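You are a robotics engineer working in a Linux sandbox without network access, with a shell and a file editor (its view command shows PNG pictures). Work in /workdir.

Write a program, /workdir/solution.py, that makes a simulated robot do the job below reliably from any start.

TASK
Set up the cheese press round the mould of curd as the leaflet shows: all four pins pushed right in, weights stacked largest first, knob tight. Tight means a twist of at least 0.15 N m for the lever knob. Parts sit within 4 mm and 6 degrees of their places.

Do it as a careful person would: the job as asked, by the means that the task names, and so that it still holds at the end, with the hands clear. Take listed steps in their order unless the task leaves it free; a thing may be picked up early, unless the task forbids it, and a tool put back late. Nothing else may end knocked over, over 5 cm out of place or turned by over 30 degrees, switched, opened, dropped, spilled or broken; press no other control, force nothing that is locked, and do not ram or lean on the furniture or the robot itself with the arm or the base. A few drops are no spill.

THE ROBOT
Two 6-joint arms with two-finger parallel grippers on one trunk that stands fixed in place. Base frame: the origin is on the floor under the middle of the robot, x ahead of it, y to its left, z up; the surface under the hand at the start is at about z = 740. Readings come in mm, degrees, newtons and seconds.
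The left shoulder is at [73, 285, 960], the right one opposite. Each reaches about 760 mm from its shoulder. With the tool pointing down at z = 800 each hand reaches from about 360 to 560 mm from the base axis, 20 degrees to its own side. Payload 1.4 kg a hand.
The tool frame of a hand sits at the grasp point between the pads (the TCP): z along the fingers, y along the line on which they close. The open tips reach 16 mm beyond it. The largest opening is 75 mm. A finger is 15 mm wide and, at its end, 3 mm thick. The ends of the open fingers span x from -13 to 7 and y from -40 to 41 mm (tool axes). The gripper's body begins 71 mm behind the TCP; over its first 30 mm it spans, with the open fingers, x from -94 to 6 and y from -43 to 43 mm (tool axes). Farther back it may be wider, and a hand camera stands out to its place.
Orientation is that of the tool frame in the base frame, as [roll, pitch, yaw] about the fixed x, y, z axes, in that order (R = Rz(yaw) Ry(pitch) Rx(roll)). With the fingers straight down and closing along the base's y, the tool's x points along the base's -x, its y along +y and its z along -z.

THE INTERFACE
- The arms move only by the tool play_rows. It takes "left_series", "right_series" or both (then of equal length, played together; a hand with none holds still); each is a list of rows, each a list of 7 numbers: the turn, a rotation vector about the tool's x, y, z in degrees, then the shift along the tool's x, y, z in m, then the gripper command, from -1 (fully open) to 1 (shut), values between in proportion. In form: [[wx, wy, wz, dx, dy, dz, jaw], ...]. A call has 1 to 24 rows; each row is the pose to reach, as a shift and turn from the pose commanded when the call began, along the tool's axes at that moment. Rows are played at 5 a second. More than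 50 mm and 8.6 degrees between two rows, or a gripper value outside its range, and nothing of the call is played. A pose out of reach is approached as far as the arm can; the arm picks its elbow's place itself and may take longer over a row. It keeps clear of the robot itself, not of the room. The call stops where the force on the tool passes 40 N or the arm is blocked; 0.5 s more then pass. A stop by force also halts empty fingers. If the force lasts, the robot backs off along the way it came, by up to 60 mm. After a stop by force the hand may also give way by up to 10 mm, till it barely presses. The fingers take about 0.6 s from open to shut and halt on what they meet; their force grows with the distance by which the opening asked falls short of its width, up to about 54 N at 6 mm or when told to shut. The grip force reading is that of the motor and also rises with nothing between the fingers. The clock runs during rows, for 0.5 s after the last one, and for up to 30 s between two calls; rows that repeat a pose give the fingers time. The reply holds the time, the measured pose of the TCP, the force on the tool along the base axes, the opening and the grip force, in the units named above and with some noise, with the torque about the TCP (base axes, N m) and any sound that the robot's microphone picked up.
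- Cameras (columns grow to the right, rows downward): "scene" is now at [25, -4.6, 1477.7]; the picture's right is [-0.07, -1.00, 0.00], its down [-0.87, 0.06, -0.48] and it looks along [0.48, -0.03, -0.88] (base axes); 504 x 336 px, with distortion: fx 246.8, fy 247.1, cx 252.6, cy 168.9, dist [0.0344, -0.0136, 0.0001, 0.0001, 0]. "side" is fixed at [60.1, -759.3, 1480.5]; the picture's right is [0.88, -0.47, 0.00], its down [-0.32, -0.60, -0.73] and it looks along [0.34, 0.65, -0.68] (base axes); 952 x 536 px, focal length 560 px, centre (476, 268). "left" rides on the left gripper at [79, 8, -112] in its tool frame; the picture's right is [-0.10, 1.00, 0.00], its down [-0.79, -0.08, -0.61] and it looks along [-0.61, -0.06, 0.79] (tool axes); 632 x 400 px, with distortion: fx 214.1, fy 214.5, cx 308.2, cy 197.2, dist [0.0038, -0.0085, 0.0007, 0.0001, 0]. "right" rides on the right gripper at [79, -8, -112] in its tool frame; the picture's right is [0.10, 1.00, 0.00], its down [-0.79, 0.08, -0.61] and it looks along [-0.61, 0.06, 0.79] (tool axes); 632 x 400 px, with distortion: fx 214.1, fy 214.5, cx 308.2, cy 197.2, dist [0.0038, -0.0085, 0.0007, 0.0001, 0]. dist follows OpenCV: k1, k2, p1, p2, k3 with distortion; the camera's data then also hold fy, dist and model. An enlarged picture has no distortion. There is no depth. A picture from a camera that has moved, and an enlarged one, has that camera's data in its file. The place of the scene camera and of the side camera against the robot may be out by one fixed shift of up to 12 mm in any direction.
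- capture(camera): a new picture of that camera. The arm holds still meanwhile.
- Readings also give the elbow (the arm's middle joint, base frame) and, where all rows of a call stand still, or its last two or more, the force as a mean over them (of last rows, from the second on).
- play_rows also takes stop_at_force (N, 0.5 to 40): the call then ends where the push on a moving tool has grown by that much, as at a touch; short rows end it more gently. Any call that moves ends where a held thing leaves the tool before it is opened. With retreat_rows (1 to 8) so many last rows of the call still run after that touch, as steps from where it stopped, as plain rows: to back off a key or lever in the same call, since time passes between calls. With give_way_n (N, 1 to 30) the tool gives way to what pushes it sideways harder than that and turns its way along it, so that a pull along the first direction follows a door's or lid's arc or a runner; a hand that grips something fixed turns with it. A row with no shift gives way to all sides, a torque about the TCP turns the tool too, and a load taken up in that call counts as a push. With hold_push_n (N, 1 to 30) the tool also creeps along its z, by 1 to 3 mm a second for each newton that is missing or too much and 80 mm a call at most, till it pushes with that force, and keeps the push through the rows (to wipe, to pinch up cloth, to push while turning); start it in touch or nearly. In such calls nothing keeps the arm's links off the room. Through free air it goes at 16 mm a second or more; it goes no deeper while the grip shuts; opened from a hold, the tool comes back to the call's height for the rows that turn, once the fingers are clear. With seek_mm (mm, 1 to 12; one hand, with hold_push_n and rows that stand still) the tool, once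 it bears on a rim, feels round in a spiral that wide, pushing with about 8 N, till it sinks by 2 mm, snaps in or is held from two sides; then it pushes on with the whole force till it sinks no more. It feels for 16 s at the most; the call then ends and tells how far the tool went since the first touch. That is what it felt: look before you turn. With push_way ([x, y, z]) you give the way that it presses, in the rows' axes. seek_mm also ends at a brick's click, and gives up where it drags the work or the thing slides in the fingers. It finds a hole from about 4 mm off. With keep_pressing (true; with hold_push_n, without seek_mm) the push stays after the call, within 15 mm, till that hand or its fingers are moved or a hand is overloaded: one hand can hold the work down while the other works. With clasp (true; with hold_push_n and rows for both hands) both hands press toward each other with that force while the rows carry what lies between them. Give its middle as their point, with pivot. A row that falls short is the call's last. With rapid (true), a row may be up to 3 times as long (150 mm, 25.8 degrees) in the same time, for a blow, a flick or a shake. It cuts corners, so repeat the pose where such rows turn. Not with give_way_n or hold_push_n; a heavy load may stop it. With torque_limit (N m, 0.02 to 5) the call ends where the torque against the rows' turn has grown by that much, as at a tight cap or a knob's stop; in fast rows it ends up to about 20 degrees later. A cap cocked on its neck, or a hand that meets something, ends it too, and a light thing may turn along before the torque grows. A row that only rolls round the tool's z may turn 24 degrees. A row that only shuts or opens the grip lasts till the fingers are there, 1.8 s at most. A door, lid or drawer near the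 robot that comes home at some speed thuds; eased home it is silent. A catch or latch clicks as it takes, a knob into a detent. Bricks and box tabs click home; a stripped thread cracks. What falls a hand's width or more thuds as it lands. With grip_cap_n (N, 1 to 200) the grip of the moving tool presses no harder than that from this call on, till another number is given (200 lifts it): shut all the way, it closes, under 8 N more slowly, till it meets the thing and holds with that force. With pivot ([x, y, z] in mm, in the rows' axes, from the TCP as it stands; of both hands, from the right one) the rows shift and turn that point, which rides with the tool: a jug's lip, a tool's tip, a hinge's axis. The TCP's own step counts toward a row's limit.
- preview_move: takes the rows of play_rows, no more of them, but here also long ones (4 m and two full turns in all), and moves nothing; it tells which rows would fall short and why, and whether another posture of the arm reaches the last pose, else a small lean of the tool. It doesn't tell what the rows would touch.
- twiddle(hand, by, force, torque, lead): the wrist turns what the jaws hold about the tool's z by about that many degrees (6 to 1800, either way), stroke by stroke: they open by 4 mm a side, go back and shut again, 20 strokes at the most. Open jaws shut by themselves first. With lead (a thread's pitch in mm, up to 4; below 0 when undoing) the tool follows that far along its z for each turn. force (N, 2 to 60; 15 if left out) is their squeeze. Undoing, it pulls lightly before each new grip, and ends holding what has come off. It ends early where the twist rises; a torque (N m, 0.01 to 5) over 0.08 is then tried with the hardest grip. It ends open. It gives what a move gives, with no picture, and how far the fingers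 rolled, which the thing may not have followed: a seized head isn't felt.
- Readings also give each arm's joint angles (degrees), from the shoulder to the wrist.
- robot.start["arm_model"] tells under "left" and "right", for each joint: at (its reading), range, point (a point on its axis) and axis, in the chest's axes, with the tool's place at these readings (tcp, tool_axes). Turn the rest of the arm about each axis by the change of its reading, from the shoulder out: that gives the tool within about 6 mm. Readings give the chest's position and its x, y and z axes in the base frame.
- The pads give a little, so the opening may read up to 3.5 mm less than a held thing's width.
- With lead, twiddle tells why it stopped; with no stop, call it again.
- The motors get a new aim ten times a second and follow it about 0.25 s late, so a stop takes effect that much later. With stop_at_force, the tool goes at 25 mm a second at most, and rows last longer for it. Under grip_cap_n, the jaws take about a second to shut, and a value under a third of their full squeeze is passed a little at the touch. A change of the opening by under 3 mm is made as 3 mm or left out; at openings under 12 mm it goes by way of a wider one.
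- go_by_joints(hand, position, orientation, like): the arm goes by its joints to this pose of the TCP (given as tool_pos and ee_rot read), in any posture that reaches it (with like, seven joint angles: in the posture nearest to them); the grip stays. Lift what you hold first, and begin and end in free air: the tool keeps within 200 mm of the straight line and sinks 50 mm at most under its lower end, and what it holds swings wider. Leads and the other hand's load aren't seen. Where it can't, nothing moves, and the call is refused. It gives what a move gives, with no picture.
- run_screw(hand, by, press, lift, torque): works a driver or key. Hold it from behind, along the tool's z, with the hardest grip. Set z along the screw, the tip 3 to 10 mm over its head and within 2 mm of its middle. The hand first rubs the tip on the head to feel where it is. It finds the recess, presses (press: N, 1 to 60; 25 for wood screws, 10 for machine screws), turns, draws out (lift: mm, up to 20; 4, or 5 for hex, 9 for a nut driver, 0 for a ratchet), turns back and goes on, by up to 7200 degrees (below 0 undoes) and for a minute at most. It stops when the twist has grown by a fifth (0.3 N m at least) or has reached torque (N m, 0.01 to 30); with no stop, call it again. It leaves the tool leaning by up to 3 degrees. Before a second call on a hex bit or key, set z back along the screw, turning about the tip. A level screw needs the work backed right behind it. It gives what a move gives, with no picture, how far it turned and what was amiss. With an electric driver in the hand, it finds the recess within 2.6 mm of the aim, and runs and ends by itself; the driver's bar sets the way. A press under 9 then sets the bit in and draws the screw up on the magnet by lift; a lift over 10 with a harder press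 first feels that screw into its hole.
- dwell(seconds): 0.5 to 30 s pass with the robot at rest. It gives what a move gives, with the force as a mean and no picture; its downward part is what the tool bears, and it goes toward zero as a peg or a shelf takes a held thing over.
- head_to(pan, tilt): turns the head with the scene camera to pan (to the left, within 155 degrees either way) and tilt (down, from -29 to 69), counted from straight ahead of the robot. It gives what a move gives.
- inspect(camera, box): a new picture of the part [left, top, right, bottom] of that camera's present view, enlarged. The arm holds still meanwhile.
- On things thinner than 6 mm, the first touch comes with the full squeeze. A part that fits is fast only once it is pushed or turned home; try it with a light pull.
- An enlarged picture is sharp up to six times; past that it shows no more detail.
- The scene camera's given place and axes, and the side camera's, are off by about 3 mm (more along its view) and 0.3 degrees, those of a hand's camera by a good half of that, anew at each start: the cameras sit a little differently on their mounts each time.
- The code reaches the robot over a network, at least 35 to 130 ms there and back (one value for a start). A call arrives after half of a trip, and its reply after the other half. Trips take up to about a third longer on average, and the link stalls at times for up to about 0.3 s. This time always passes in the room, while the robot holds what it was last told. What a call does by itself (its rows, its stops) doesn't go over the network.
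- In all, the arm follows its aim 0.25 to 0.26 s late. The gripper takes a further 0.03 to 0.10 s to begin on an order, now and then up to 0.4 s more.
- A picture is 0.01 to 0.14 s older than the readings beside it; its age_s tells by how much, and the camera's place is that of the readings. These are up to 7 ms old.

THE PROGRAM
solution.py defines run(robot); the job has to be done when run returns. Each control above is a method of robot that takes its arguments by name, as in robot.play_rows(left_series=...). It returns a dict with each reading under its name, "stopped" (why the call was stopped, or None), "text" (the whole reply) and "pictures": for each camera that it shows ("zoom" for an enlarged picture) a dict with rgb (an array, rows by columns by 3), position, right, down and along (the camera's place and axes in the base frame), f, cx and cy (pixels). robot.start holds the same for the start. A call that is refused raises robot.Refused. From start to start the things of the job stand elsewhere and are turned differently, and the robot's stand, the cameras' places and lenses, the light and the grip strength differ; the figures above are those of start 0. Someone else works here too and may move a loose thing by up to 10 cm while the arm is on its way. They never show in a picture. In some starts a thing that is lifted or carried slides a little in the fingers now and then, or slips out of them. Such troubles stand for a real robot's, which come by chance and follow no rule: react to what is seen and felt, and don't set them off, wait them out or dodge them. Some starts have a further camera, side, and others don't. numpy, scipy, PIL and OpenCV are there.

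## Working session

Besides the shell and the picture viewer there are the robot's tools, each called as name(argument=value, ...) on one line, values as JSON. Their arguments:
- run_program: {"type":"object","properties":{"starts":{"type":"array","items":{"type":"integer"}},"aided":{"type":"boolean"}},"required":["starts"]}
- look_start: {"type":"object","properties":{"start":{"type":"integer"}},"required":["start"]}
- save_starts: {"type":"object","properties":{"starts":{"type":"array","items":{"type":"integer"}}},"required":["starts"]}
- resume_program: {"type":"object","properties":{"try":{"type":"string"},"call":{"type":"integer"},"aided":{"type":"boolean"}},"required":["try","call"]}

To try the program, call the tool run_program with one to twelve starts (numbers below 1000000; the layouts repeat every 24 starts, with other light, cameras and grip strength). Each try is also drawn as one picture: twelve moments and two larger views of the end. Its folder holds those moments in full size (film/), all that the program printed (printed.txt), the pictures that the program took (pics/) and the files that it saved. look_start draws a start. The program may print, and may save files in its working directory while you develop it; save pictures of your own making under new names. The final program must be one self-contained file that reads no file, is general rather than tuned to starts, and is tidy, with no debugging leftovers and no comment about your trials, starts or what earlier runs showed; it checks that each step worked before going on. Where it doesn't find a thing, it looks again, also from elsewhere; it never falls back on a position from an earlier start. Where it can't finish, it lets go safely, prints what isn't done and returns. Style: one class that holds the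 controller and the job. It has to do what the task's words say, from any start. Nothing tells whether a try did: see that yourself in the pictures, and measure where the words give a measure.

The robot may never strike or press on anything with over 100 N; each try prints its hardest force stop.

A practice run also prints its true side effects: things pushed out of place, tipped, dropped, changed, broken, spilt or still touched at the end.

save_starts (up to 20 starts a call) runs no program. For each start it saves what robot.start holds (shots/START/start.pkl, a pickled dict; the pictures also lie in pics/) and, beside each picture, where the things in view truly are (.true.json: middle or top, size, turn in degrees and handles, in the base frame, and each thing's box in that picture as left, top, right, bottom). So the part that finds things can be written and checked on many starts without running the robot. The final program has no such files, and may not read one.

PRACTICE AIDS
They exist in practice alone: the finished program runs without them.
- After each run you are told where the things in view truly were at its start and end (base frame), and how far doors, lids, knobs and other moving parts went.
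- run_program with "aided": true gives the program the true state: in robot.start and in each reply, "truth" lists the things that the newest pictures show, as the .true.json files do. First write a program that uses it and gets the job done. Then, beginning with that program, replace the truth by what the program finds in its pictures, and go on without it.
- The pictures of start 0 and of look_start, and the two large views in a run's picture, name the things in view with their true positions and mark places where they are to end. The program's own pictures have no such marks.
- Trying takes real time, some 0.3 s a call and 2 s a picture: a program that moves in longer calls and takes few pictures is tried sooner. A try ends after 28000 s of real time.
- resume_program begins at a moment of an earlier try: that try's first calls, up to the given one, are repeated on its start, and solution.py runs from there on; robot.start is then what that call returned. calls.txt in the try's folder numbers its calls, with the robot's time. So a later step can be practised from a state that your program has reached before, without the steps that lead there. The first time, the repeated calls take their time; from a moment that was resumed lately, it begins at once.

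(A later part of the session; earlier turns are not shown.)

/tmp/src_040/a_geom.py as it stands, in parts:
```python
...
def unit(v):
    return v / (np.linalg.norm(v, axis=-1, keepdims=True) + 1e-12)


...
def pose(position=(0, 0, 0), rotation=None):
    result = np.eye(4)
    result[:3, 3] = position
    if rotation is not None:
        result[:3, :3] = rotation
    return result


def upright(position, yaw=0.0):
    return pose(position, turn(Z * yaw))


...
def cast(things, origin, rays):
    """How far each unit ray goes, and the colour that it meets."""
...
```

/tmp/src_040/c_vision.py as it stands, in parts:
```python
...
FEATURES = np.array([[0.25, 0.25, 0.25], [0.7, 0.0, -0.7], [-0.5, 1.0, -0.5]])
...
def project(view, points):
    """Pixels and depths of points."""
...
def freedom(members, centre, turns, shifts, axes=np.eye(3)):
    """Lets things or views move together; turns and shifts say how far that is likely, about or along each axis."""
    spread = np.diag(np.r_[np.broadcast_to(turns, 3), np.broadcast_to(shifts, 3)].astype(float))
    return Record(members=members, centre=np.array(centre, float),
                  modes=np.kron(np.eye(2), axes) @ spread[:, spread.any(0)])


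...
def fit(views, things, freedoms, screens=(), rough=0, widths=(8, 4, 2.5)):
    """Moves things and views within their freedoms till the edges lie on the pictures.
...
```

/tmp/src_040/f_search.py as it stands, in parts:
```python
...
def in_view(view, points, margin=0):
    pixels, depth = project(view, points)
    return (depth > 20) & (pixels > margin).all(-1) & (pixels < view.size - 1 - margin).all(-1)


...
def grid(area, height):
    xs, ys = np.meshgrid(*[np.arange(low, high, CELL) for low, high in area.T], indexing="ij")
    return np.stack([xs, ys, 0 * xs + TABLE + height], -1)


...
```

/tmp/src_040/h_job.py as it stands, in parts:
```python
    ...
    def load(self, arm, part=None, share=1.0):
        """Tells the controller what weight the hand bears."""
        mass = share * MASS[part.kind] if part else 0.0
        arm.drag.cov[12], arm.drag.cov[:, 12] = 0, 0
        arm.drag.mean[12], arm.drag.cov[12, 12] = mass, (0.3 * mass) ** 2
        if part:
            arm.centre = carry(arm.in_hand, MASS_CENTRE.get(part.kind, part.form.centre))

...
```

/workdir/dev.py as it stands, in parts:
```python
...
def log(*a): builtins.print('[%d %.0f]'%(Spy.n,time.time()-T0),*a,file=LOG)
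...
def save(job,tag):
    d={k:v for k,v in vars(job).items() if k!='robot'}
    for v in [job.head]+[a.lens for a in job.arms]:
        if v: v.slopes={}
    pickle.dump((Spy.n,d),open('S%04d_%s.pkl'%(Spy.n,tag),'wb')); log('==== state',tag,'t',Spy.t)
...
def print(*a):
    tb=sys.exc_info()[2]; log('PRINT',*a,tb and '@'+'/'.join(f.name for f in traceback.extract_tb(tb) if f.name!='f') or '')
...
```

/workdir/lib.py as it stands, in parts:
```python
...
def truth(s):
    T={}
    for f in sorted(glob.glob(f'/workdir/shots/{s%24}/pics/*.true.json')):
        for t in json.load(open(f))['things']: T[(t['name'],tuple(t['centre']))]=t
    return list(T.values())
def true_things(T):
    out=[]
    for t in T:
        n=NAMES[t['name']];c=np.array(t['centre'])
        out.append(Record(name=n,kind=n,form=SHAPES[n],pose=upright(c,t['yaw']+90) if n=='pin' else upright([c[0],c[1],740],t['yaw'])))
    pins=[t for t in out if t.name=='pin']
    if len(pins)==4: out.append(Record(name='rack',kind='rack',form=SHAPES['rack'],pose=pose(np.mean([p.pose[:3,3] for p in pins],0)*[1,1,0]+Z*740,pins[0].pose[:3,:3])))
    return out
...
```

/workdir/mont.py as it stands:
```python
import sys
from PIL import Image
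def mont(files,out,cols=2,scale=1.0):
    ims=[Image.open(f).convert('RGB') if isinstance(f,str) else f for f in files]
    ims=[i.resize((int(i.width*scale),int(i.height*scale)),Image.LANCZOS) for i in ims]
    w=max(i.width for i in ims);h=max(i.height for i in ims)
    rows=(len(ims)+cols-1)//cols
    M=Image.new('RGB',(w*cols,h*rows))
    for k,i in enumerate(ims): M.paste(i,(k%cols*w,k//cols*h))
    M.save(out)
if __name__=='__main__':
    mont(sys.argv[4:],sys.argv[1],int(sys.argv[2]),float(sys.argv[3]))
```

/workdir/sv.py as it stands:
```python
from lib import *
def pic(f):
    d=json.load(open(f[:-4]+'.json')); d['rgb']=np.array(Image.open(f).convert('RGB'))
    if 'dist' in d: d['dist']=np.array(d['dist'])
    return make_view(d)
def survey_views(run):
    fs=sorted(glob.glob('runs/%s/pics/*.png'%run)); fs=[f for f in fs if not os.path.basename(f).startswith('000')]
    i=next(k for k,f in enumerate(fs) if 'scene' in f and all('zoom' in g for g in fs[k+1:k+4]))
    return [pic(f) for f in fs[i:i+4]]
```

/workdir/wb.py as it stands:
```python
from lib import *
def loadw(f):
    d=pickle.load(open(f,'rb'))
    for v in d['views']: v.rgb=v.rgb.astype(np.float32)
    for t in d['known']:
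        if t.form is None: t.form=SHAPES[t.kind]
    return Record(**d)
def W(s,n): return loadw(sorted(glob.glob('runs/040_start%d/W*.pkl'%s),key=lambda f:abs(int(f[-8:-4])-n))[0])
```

```bash
cd /workdir && cat > t34.py <<'E'
from sv import *
runs=sorted(os.path.basename(d) for d in glob.glob('runs/0*_start*') if int(d[5:8]) in (35,39,40,41))
seen=set(); out=[]
def lab(v,things):
    w,h=v.size; px=np.stack(np.meshgrid(np.arange(w),np.arange(h)),-1).reshape(-1,2)
    rays=unit(np.c_[(px-v.middle)/v.focal,np.ones(len(px))]@v.pose[:3,:3].T); e=v.pose[:3,3]
    best=np.full(len(px),1e4); who=np.full(len(px),-1); col=np.zeros(len(px),int)
    for i,t in enumerate(things):
        r,c=cast([t],e,rays); m=r<best; best[m]=r[m]; who[m]=i; col[m]=c[m]
    r=np.where(who<0,(740-e[2])/rays[:,2],best); P=e+rays*r[:,None]
    return who.reshape(h,w),col.reshape(h,w),P.reshape(h,w,3)
for r in runs:
    s=int(r.split('start')[1])
    if s in seen: continue
    try: vs=survey_views(r)
    except StopIteration: continue
    seen.add(s); th=true_things(truth(s))
    for t in th:
        if t.kind=='pin': t.pose=t.pose@pose((0,0,0))
    fit(vs[1:][::-1],th,[freedom(vs,vs[0].pose[:3,3],.4,8)],rough=1)
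    for t in th:
        if t.kind in('lever','pin'):
            a=[Record(form=t.form,pose=t.pose@upright((0,0,0),k)) for k in (0,180)]
            for x in a: fit(vs[1:],[x],[freedom([x],x.pose[:3,3],.1,.1)],widths=(2.5,))
            t.pose=max(a,key=lambda x:x.support).pose
    fit(vs[1:],th,[freedom(vs,vs[0].pose[:3,3],.2,3)])
    print(r,' '.join('%.2f'%t.support for t in th))
    L=[lab(v,th) for v in vs[1:]]
    for v in vs: v.slopes={}; v.rgb=v.rgb.astype(np.uint8)
    out.append(dict(run=r,start=s,views=vs,kinds=[t.kind for t in th],poses=[t.pose for t in th],lab=[(a.astype(np.int8),b.astype(np.int8),c.astype(np.float16)) for a,b,c in L]))
pickle.dump(out,open('svdata.pkl','wb')); print(len(out),[t.kind for t in th])
E
OMP_NUM_THREADS=1 python t34.py | tail -12
```

```text
041_start101 0.75 0.70 0.75 0.85 0.89 0.93 0.74 0.58 0.57 0.52 0.56 0.84 0.91 0.89 0.94 0.75 0.68
041_start102 0.78 0.69 0.81 0.88 0.87 0.92 0.79 0.54 0.56 0.49 0.54 0.84 0.98 0.93 0.98 0.83 0.72
041_start103 0.71 0.64 0.73 0.92 0.87 0.94 0.66 0.54 0.63 0.53 0.56 0.81 0.89 0.88 0.84 0.74 0.77
041_start104 0.74 0.59 0.73 0.86 0.83 0.93 0.76 0.58 0.65 0.51 0.51 0.80 0.98 0.83 0.96 0.84 0.77
041_start105 0.76 0.70 0.83 0.89 0.90 0.91 0.72 0.51 0.51 0.58 0.57 0.78 0.99 0.92 0.96 0.83 0.80
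041_start106 0.73 0.66 0.79 0.91 0.72 0.93 0.68 0.55 0.46 0.60 0.54 0.81 0.90 0.86 0.92 0.78 0.76
041_start107 0.73 0.66 0.80 0.86 0.83 0.89 0.67 0.58 0.62 0.54 0.52 0.77 0.92 0.92 0.95 0.85 0.78
041_start96 0.79 0.67 0.81 0.84 0.87 0.92 0.73 0.50 0.50 0.57 0.58 0.82 0.93 0.90 0.93 0.84 0.74
041_start97 0.80 0.70 0.83 0.86 0.89 0.89 0.82 0.56 0.54 0.55 0.61 0.85 0.94 0.94 0.98 0.76 0.72
041_start98 0.77 0.76 0.79 0.89 0.90 0.93 0.72 0.57 0.53 0.51 0.58 0.85 0.99 0.91 0.98 0.86 0.72
041_start99 0.79 0.57 0.74 0.85 0.84 0.95 0.76 0.51 0.52 0.54 0.54 0.84 0.89 0.92 0.97 0.75 0.75
40 ['frame', 'pan', 'mould', 'follower', 'bar', 'plunger', 'lever', 'pin', 'pin', 'pin', 'pin', 'black', 'red', 'green', 'yellow', 'knob', 'rack']
```

```bash
cd /workdir && cat > t35.py <<'E'
from lib import *
D=pickle.load(open('svdata.pkl','rb')); rng=np.random.default_rng(0); S={}
for d in D:
    for v,(who,col,P) in zip(d['views'][1:],d['lab']):
        P=P.astype(np.float32)
        f=np.log(cv2.GaussianBlur(v.rgb.astype(np.float32),(0,0),0.7)+10)@FEATURES.T
        tab=(who<0)&(P[...,0]>215)&(P[...,0]<640)&(P[...,1]>-620)&(P[...,1]<700)&(f[...,1]<-0.05)
        tab=cv2.erode(tab.astype(np.uint8),np.ones((3,3)))>0
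        ref=np.median(f[tab],0); f=f-ref; S.setdefault('ref',[]).append(ref[None])
        def add(n,m,k=150):
            x=f[m]
            if len(x): S.setdefault(n,[]).append(x[rng.permutation(len(x))[:k]])
        add('table',tab,600)
        for i,k in enumerate(d['kinds']):
            m=cv2.erode((who==i).astype(np.uint8),np.ones((2,2) if k=='pin' else (3,3)))>0
            if k=='mould': add('curd',m&(P[...,2]<781)&(P[...,2]>779)); m&=(P[...,2]>781)|(P[...,2]<779)
            add(k,m)
S={k:np.vstack(v) for k,v in S.items()}; pickle.dump(S,open('cols.pkl','wb'))
for k,x in S.items(): print('%9s'%k,len(x),np.median(x,0),x.std(0),np.percentile(x,[2,98],axis=0).T.ravel())
C=dict(table=(0,0,255),frame=(255,160,0),follower=(200,120,0),plunger=(255,200,120),bar=(140,60,20),lever=(140,60,60),pan=(0,200,200),pin=(255,0,255),mould=(150,150,150),curd=(160,160,0),black=(0,0,0),knob=(70,0,110),red=(255,0,0),green=(0,200,0),yellow=(230,230,0))
im=np.full((750,1500,3),255,np.uint8); al=np.vstack([np.c_[S[k][:12000],np.tile(c,(len(S[k][:12000]),1))] for k,c in C.items()]); al=al[rng.permutation(len(al))]
for (i,j,ox,sx,oy,sy) in ((1,0,170,400,250,420),(1,2,920,400,300,600)):
    x=np.clip(ox+al[:,i]*sx,0,1499).astype(int); y=np.clip(oy-al[:,j]*sy,0,749).astype(int); im[y,x]=al[:,3:]
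    im[oy,ox-150:ox+550]=0; im[:,ox]=0
Image.fromarray(im).save('v/a.png')
E
OMP_NUM_THREADS=1 python t35.py
```

```text
      ref 120 [ 3.79 -0.27  0.01] [0.07 0.03 0.01] [ 3.63  3.92 -0.35 -0.2  -0.01  0.03]
    table 72000 [0. 0. 0.] [0.15 0.04 0.02] [-0.57  0.09 -0.1   0.11 -0.03  0.02]
    frame 15750 [0.09 0.55 0.04] [0.24 0.16 0.03] [-0.65  0.23  0.4   0.99 -0.    0.11]
      bar 14365 [-0.19  0.6  -0.13] [0.32 0.08 0.04] [-1.24 -0.05  0.44  0.78 -0.25 -0.08]
    lever 15600 [-0.24  0.58 -0.14] [0.31 0.11 0.04] [-1.13 -0.07  0.27  0.77 -0.24 -0.09]
      pin 39777 [ 0.21  0.22 -0.02] [0.24 0.1  0.01] [-0.57  0.38 -0.14  0.35 -0.05  0.  ]
    black 10950 [-0.4   0.06 -0.06] [0.25 0.05 0.01] [-1.43 -0.31 -0.09  0.13 -0.09 -0.03]
      red 11166 [-0.17  0.71 -0.44] [0.31 0.17 0.11] [-1.13 -0.05  0.53  1.17 -0.76 -0.34]
    green 10913 [-0.18  0.04  0.35] [0.34 0.05 0.09] [-1.29 -0.07 -0.14  0.12  0.26  0.63]
   yellow 10893 [0.16 0.66 0.19] [0.29 0.16 0.05] [-0.81  0.22  0.5   1.17  0.12  0.35]
     knob 8942 [-0.54  0.04 -0.06] [0.36 0.06 0.02] [-1.58 -0.36 -0.13  0.14 -0.1  -0.02]
     rack 12150 [0.02 0.54 0.03] [0.13 0.08 0.02] [-0.38  0.16  0.4   0.72 -0.01  0.06]
      pan 11153 [ 0.28  0.17 -0.02] [0.28 0.11 0.01] [-0.55  0.41 -0.17  0.36 -0.05  0.01]
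     curd 10350 [0.04 0.47 0.07] [0.18 0.12 0.03] [-0.44  0.24  0.31  0.77  0.    0.14]
    mould 10350 [ 0.04  0.31 -0.01] [0.16 0.09 0.02] [-0.33  0.35  0.2   0.55 -0.03  0.06]
 follower 9794 [-0.03  0.6   0.04] [0.28 0.16 0.02] [-0.79  0.22  0.4   1.02 -0.    0.09]
  plunger 10650 [-0.21  0.66  0.04] [0.27 0.15 0.03] [-0.65  0.29  0.36  0.87 -0.01  0.09]
```

View /workdir/v/a.png

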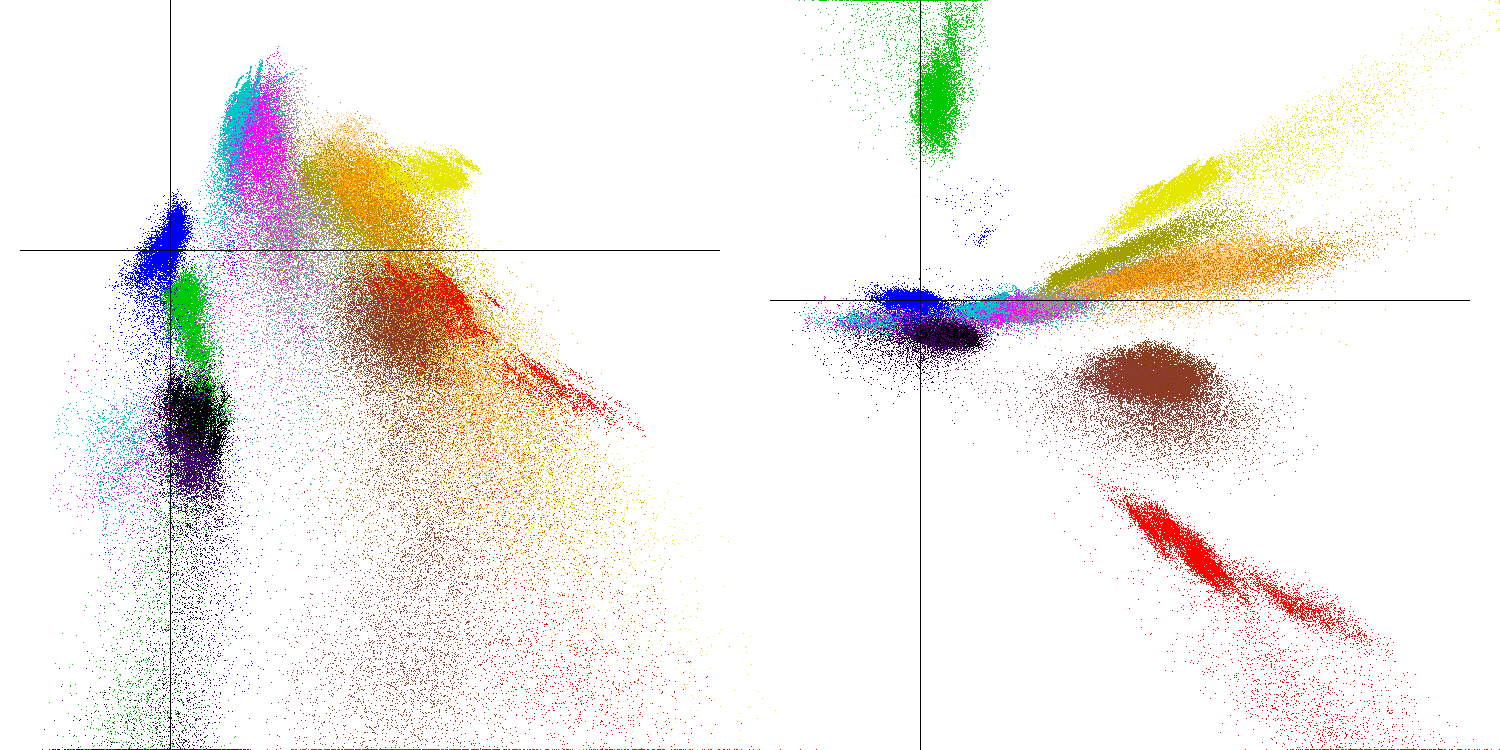

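```bash
cd /workdir && cat > t36.py <<'E'
from lib import *
S=pickle.load(open('cols.pkl','rb'))
G=dict(table=['table'],pale=['pin','pan','mould'],wood=['frame','follower','plunger','rack','curd'],brown=['bar','lever'],black=['black','knob'],red=['red'],green=['green'],yellow=['yellow'])
nu=4
def fitt(x,diag):
    m=np.median(x,0); C=np.diag(x.var(0))
    for _ in range(30):
        d=x-m; q=(d@np.linalg.inv(C)*d).sum(1); w=(nu+3)/(nu+q); m=(w[:,None]*x).sum(0)/w.sum(); C=(w[:,None]*d).T@d/len(x)
        if diag: C=np.diag(np.diag(C))
    return m,C
for diag in (1,0):
    M={g:fitt(np.vstack([S[k][:9000] for k in ks]) if g!='table' else S['table'],diag) for g,ks in G.items()}
    if diag:
        for g,(m,C) in M.items(): print(g,m.round(2),np.sqrt(np.diag(C)).round(3).tolist())
    print(' '*9,list(G))
    for k,x in S.items():
        if k=='ref': continue
        p=np.array([(1+((x-m)@np.linalg.inv(C)*(x-m)).sum(1)/nu)**(-(nu+3)/2)/np.sqrt(np.linalg.det(C)) for m,C in M.values()]); p/=p.sum(0)
        print('%9s'%k,p.mean(1))
E
OMP_NUM_THREADS=1 python t36.py
```

```text
table [ 0. -0.  0.] [0.062, 0.027, 0.006]
pale [ 0.18  0.23 -0.01] [0.166, 0.076, 0.011]
wood [-0.    0.55  0.04] [0.176, 0.111, 0.021]
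brown [-0.23  0.58 -0.13] [0.174, 0.069, 0.024]
black [-0.48  0.05 -0.06] [0.179, 0.039, 0.01]
red [-0.17  0.69 -0.43] [0.136, 0.109, 0.053]
green [-0.19  0.04  0.34] [0.14, 0.029, 0.049]
yellow [0.14 0.64 0.18] [0.109, 0.073, 0.026]
          ['table', 'pale', 'wood', 'brown', 'black', 'red', 'green', 'yellow']
    table [0.9  0.03 0.01 0.   0.06 0.   0.   0.  ]
    frame [0.   0.03 0.93 0.01 0.   0.   0.   0.03]
      bar [0.   0.   0.   0.98 0.   0.02 0.   0.  ]
    lever [0.   0.01 0.   0.97 0.01 0.02 0.   0.  ]
      pin [0.01 0.87 0.01 0.   0.11 0.   0.   0.  ]
    black [0.   0.   0.   0.   0.99 0.   0.   0.  ]
      red [0. 0. 0. 0. 0. 1. 0. 0.]
    green [0. 0. 0. 0. 0. 0. 1. 0.]
   yellow [0.   0.   0.03 0.   0.   0.   0.   0.96]
     knob [0.   0.01 0.   0.   0.98 0.   0.   0.  ]
     rack [0.   0.03 0.96 0.   0.   0.   0.   0.  ]
      pan [0.02 0.84 0.02 0.   0.12 0.   0.   0.  ]
     curd [0.   0.05 0.79 0.   0.   0.   0.   0.16]
    mould [0.   0.73 0.26 0.   0.01 0.   0.   0.  ]
 follower [0.   0.02 0.95 0.01 0.   0.   0.   0.02]
  plunger [0.   0.06 0.91 0.01 0.   0.   0.   0.02]
          ['table', 'pale', 'wood', 'brown', 'black', 'red', 'green', 'yellow']
    table [0.91 0.02 0.   0.   0.07 0.   0.01 0.  ]
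    frame [0.   0.04 0.96 0.   0.   0.   0.   0.  ]
      bar [0. 0. 0. 1. 0. 0. 0. 0.]
    lever [0.   0.01 0.   0.98 0.01 0.   0.   0.  ]
      pin [0.02 0.85 0.02 0.   0.11 0.   0.   0.  ]
    black [0.   0.01 0.   0.   0.99 0.   0.   0.  ]
      red [0. 0. 0. 0. 0. 1. 0. 0.]
    green [0. 0. 0. 0. 0. 0. 1. 0.]
   yellow [0.   0.   0.02 0.   0.   0.   0.   0.98]
     knob [0.   0.01 0.   0.   0.99 0.   0.   0.  ]
     rack [0.   0.05 0.95 0.   0.   0.   0.   0.  ]
      pan [0.04 0.82 0.03 0.   0.11 0.   0.   0.  ]
     curd [0.   0.05 0.82 0.   0.   0.   0.   0.13]
    mould [0.   0.76 0.23 0.   0.   0.   0.   0.  ]
 follower [0.   0.04 0.96 0.   0.   0.   0.   0.  ]
  plunger [0.   0.07 0.92 0.   0.   0.   0.   0.  ]
```

```bash
cd /workdir && cat > new_f.py <<'E'
PALETTE = dict(table=((-0.02, 0, 0), (0.09, 0.035, 0.008)), pale=((0.18, 0.23, -0.01), (0.16, 0.07, 0.012)),
               wood=((0, 0.55, 0.04), (0.18, 0.11, 0.022)), brown=((-0.23, 0.58, -0.13), (0.18, 0.08, 0.025)),
               black=((-0.55, 0.06, -0.06), (0.17, 0.04, 0.011)), red=((-0.17, 0.69, -0.43), (0.16, 0.11, 0.06)),
               green=((-0.19, 0.04, 0.34), (0.16, 0.04, 0.05)), yellow=((0.14, 0.64, 0.19), (0.12, 0.08, 0.027)))
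def colour_shares(view):
    """For each pixel, how likely it is to show each colour of the palette."""
    if not hasattr(view, "shares"):
        features = np.log(cv2.GaussianBlur(view.rgb, (0, 0), 0.7) + 10) @ FEATURES.T.astype(np.float32)
        points = grid(np.array([(250, -600), (650, 600)]), 0)[::4, ::4]
        columns, rows = project(view, points[in_view(view, points)])[0].astype(int).T
        samples = features[rows, columns]
        blue = samples[(samples[:, 1] < -0.1) & (samples[:, 0] > 3.2)]
        features -= np.median(blue, 0) if len(blue) > 50 else (3.79, -0.27, 0.01)
        odds = np.array([(4 + (((features - mean) / spread) ** 2).sum(-1)) ** -3.5 / spread.prod()
                         for mean, spread in np.float32(list(PALETTE.values()))])
        view.shares = odds / odds.sum(0)
    return view.shares
E
cat > t37.py <<'E'
from wb import *
exec(open('new_f.py').read())
CC=np.array([(60,90,200),(255,255,255),(230,160,60),(120,50,20),(0,0,0),(255,0,0),(0,200,0),(255,255,0)],float)
def cm(v): return np.tensordot(colour_shares(v),CC,(0,0)).astype(np.uint8)
fs=sorted(glob.glob('runs/040_*/W*.pkl')); rng=np.random.default_rng(int(sys.argv[1])); ims=[]
for f in rng.permutation(fs)[:6]:
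    w=loadw(f); v=w.views[-1]; print(f,w.kind,len(w.views))
    ims.append(cv2.resize(np.hstack([v.rgb.astype(np.uint8),cm(v)]),(900,300)))
Image.fromarray(np.vstack([np.hstack(ims[k:k+2]) for k in (0,2,4)])).save('v/a.png')
E
OMP_NUM_THREADS=1 python t37.py 1
```

```text
runs/040_start2/W0234.pkl knob 1
runs/040_start2/W0110.pkl lever 1
runs/040_start0/W0157.pkl plunger 5
runs/040_start5/W0236.pkl lever 5
runs/040_start9/W0134.pkl red 1
runs/040_start5/W0240.pkl lever 1
```

View /workdir/v/a.png

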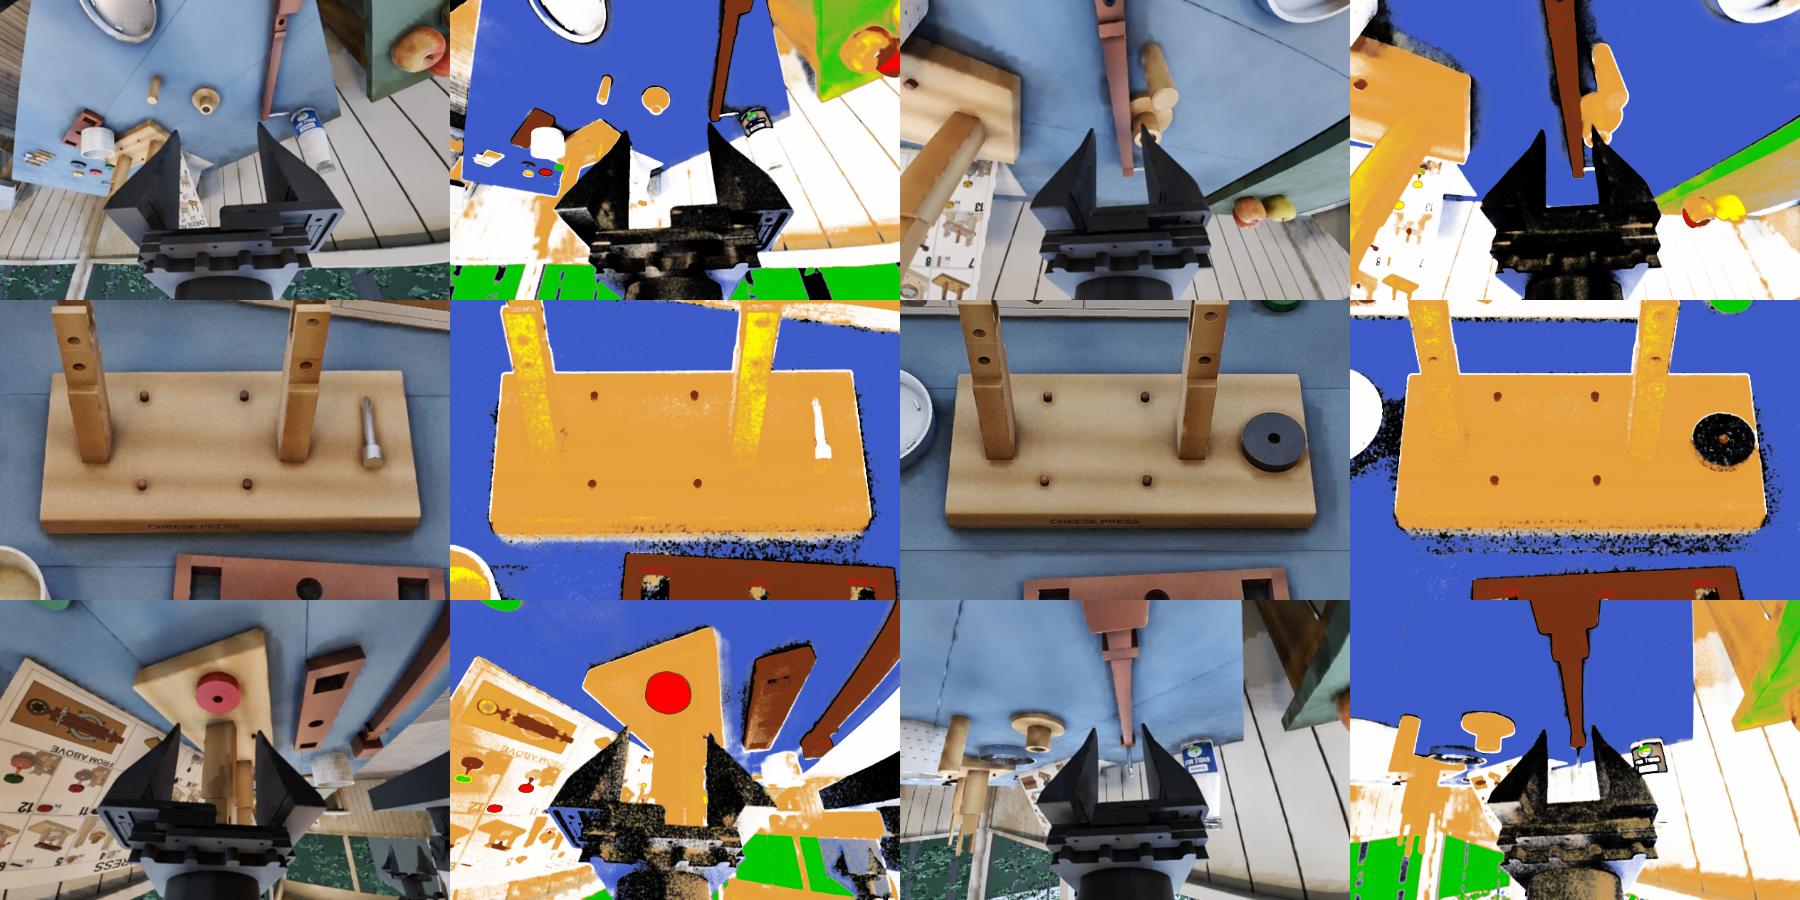

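```bash
cd /workdir && cat > t38.py <<'E'
from lib import *
S=pickle.load(open('cols.pkl','rb'))
G=dict(table=['table'],pale=['pin','pan','mould'],wood=['frame','follower','plunger','rack','curd'])
nu=4
for g,ks in G.items():
    x=np.vstack([S[k][:9000] for k in ks]) if g!='table' else S['table']
    r=np.c_[x[:,0]>np.percentile(x[:,0],20),x[:,0]<=np.percentile(x[:,0],20)].T.astype(float); w=np.ones_like(r)
    for _ in range(60):
        m=(r*w)@x/(r*w).sum(1)[:,None]; d=x-m[:,None]; v=((r*w)[...,None]*d**2).sum(1)/r.sum(1)[:,None]
        q=(d**2/v[:,None]).sum(2); w=(nu+3)/(nu+q); p=r.mean(1)[:,None]*(nu+q)**-3.5/np.sqrt(v.prod(1))[:,None]; r=p/p.sum(0)
    for k in (0,1): print(g,r[k].mean().round(2),m[k].round(3).tolist(),np.sqrt(v[k]).round(3).tolist())
x=S['table']
for a,b in((-.15,-.1),(-.3,-.2),(-.45,-.3),(-.7,-.45)): y=x[(x[:,0]>a)&(x[:,0]<b)]; print(a,b,len(y),np.median(y,0).round(3).tolist(),y.std(0).round(3).tolist())
E
OMP_NUM_THREADS=1 python t38.py
```

```text
table 0.79 [0.017, -0.0, 0.001] [0.036, 0.022, 0.005]
table 0.21 [-0.201, -0.019, -0.015] [0.141, 0.054, 0.013]
pale 0.93 [0.193, 0.234, -0.015] [0.146, 0.066, 0.01]
pale 0.07 [-0.47, -0.098, -0.036] [0.095, 0.071, 0.01]
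wood 0.56 [0.103, 0.488, 0.035] [0.08, 0.065, 0.014]
wood 0.44 [-0.233, 0.689, 0.057] [0.165, 0.103, 0.028]
-0.15 -0.1 3248 [-0.123, -0.034, -0.009] [0.014, 0.048, 0.011]
-0.3 -0.2 2631 [-0.245, -0.02, -0.022] [0.029, 0.059, 0.014]
-0.45 -0.3 2222 [-0.363, 0.01, -0.023] [0.043, 0.075, 0.015]
-0.7 -0.45 1911 [-0.54, 0.048, -0.02] [0.071, 0.082, 0.041]
```

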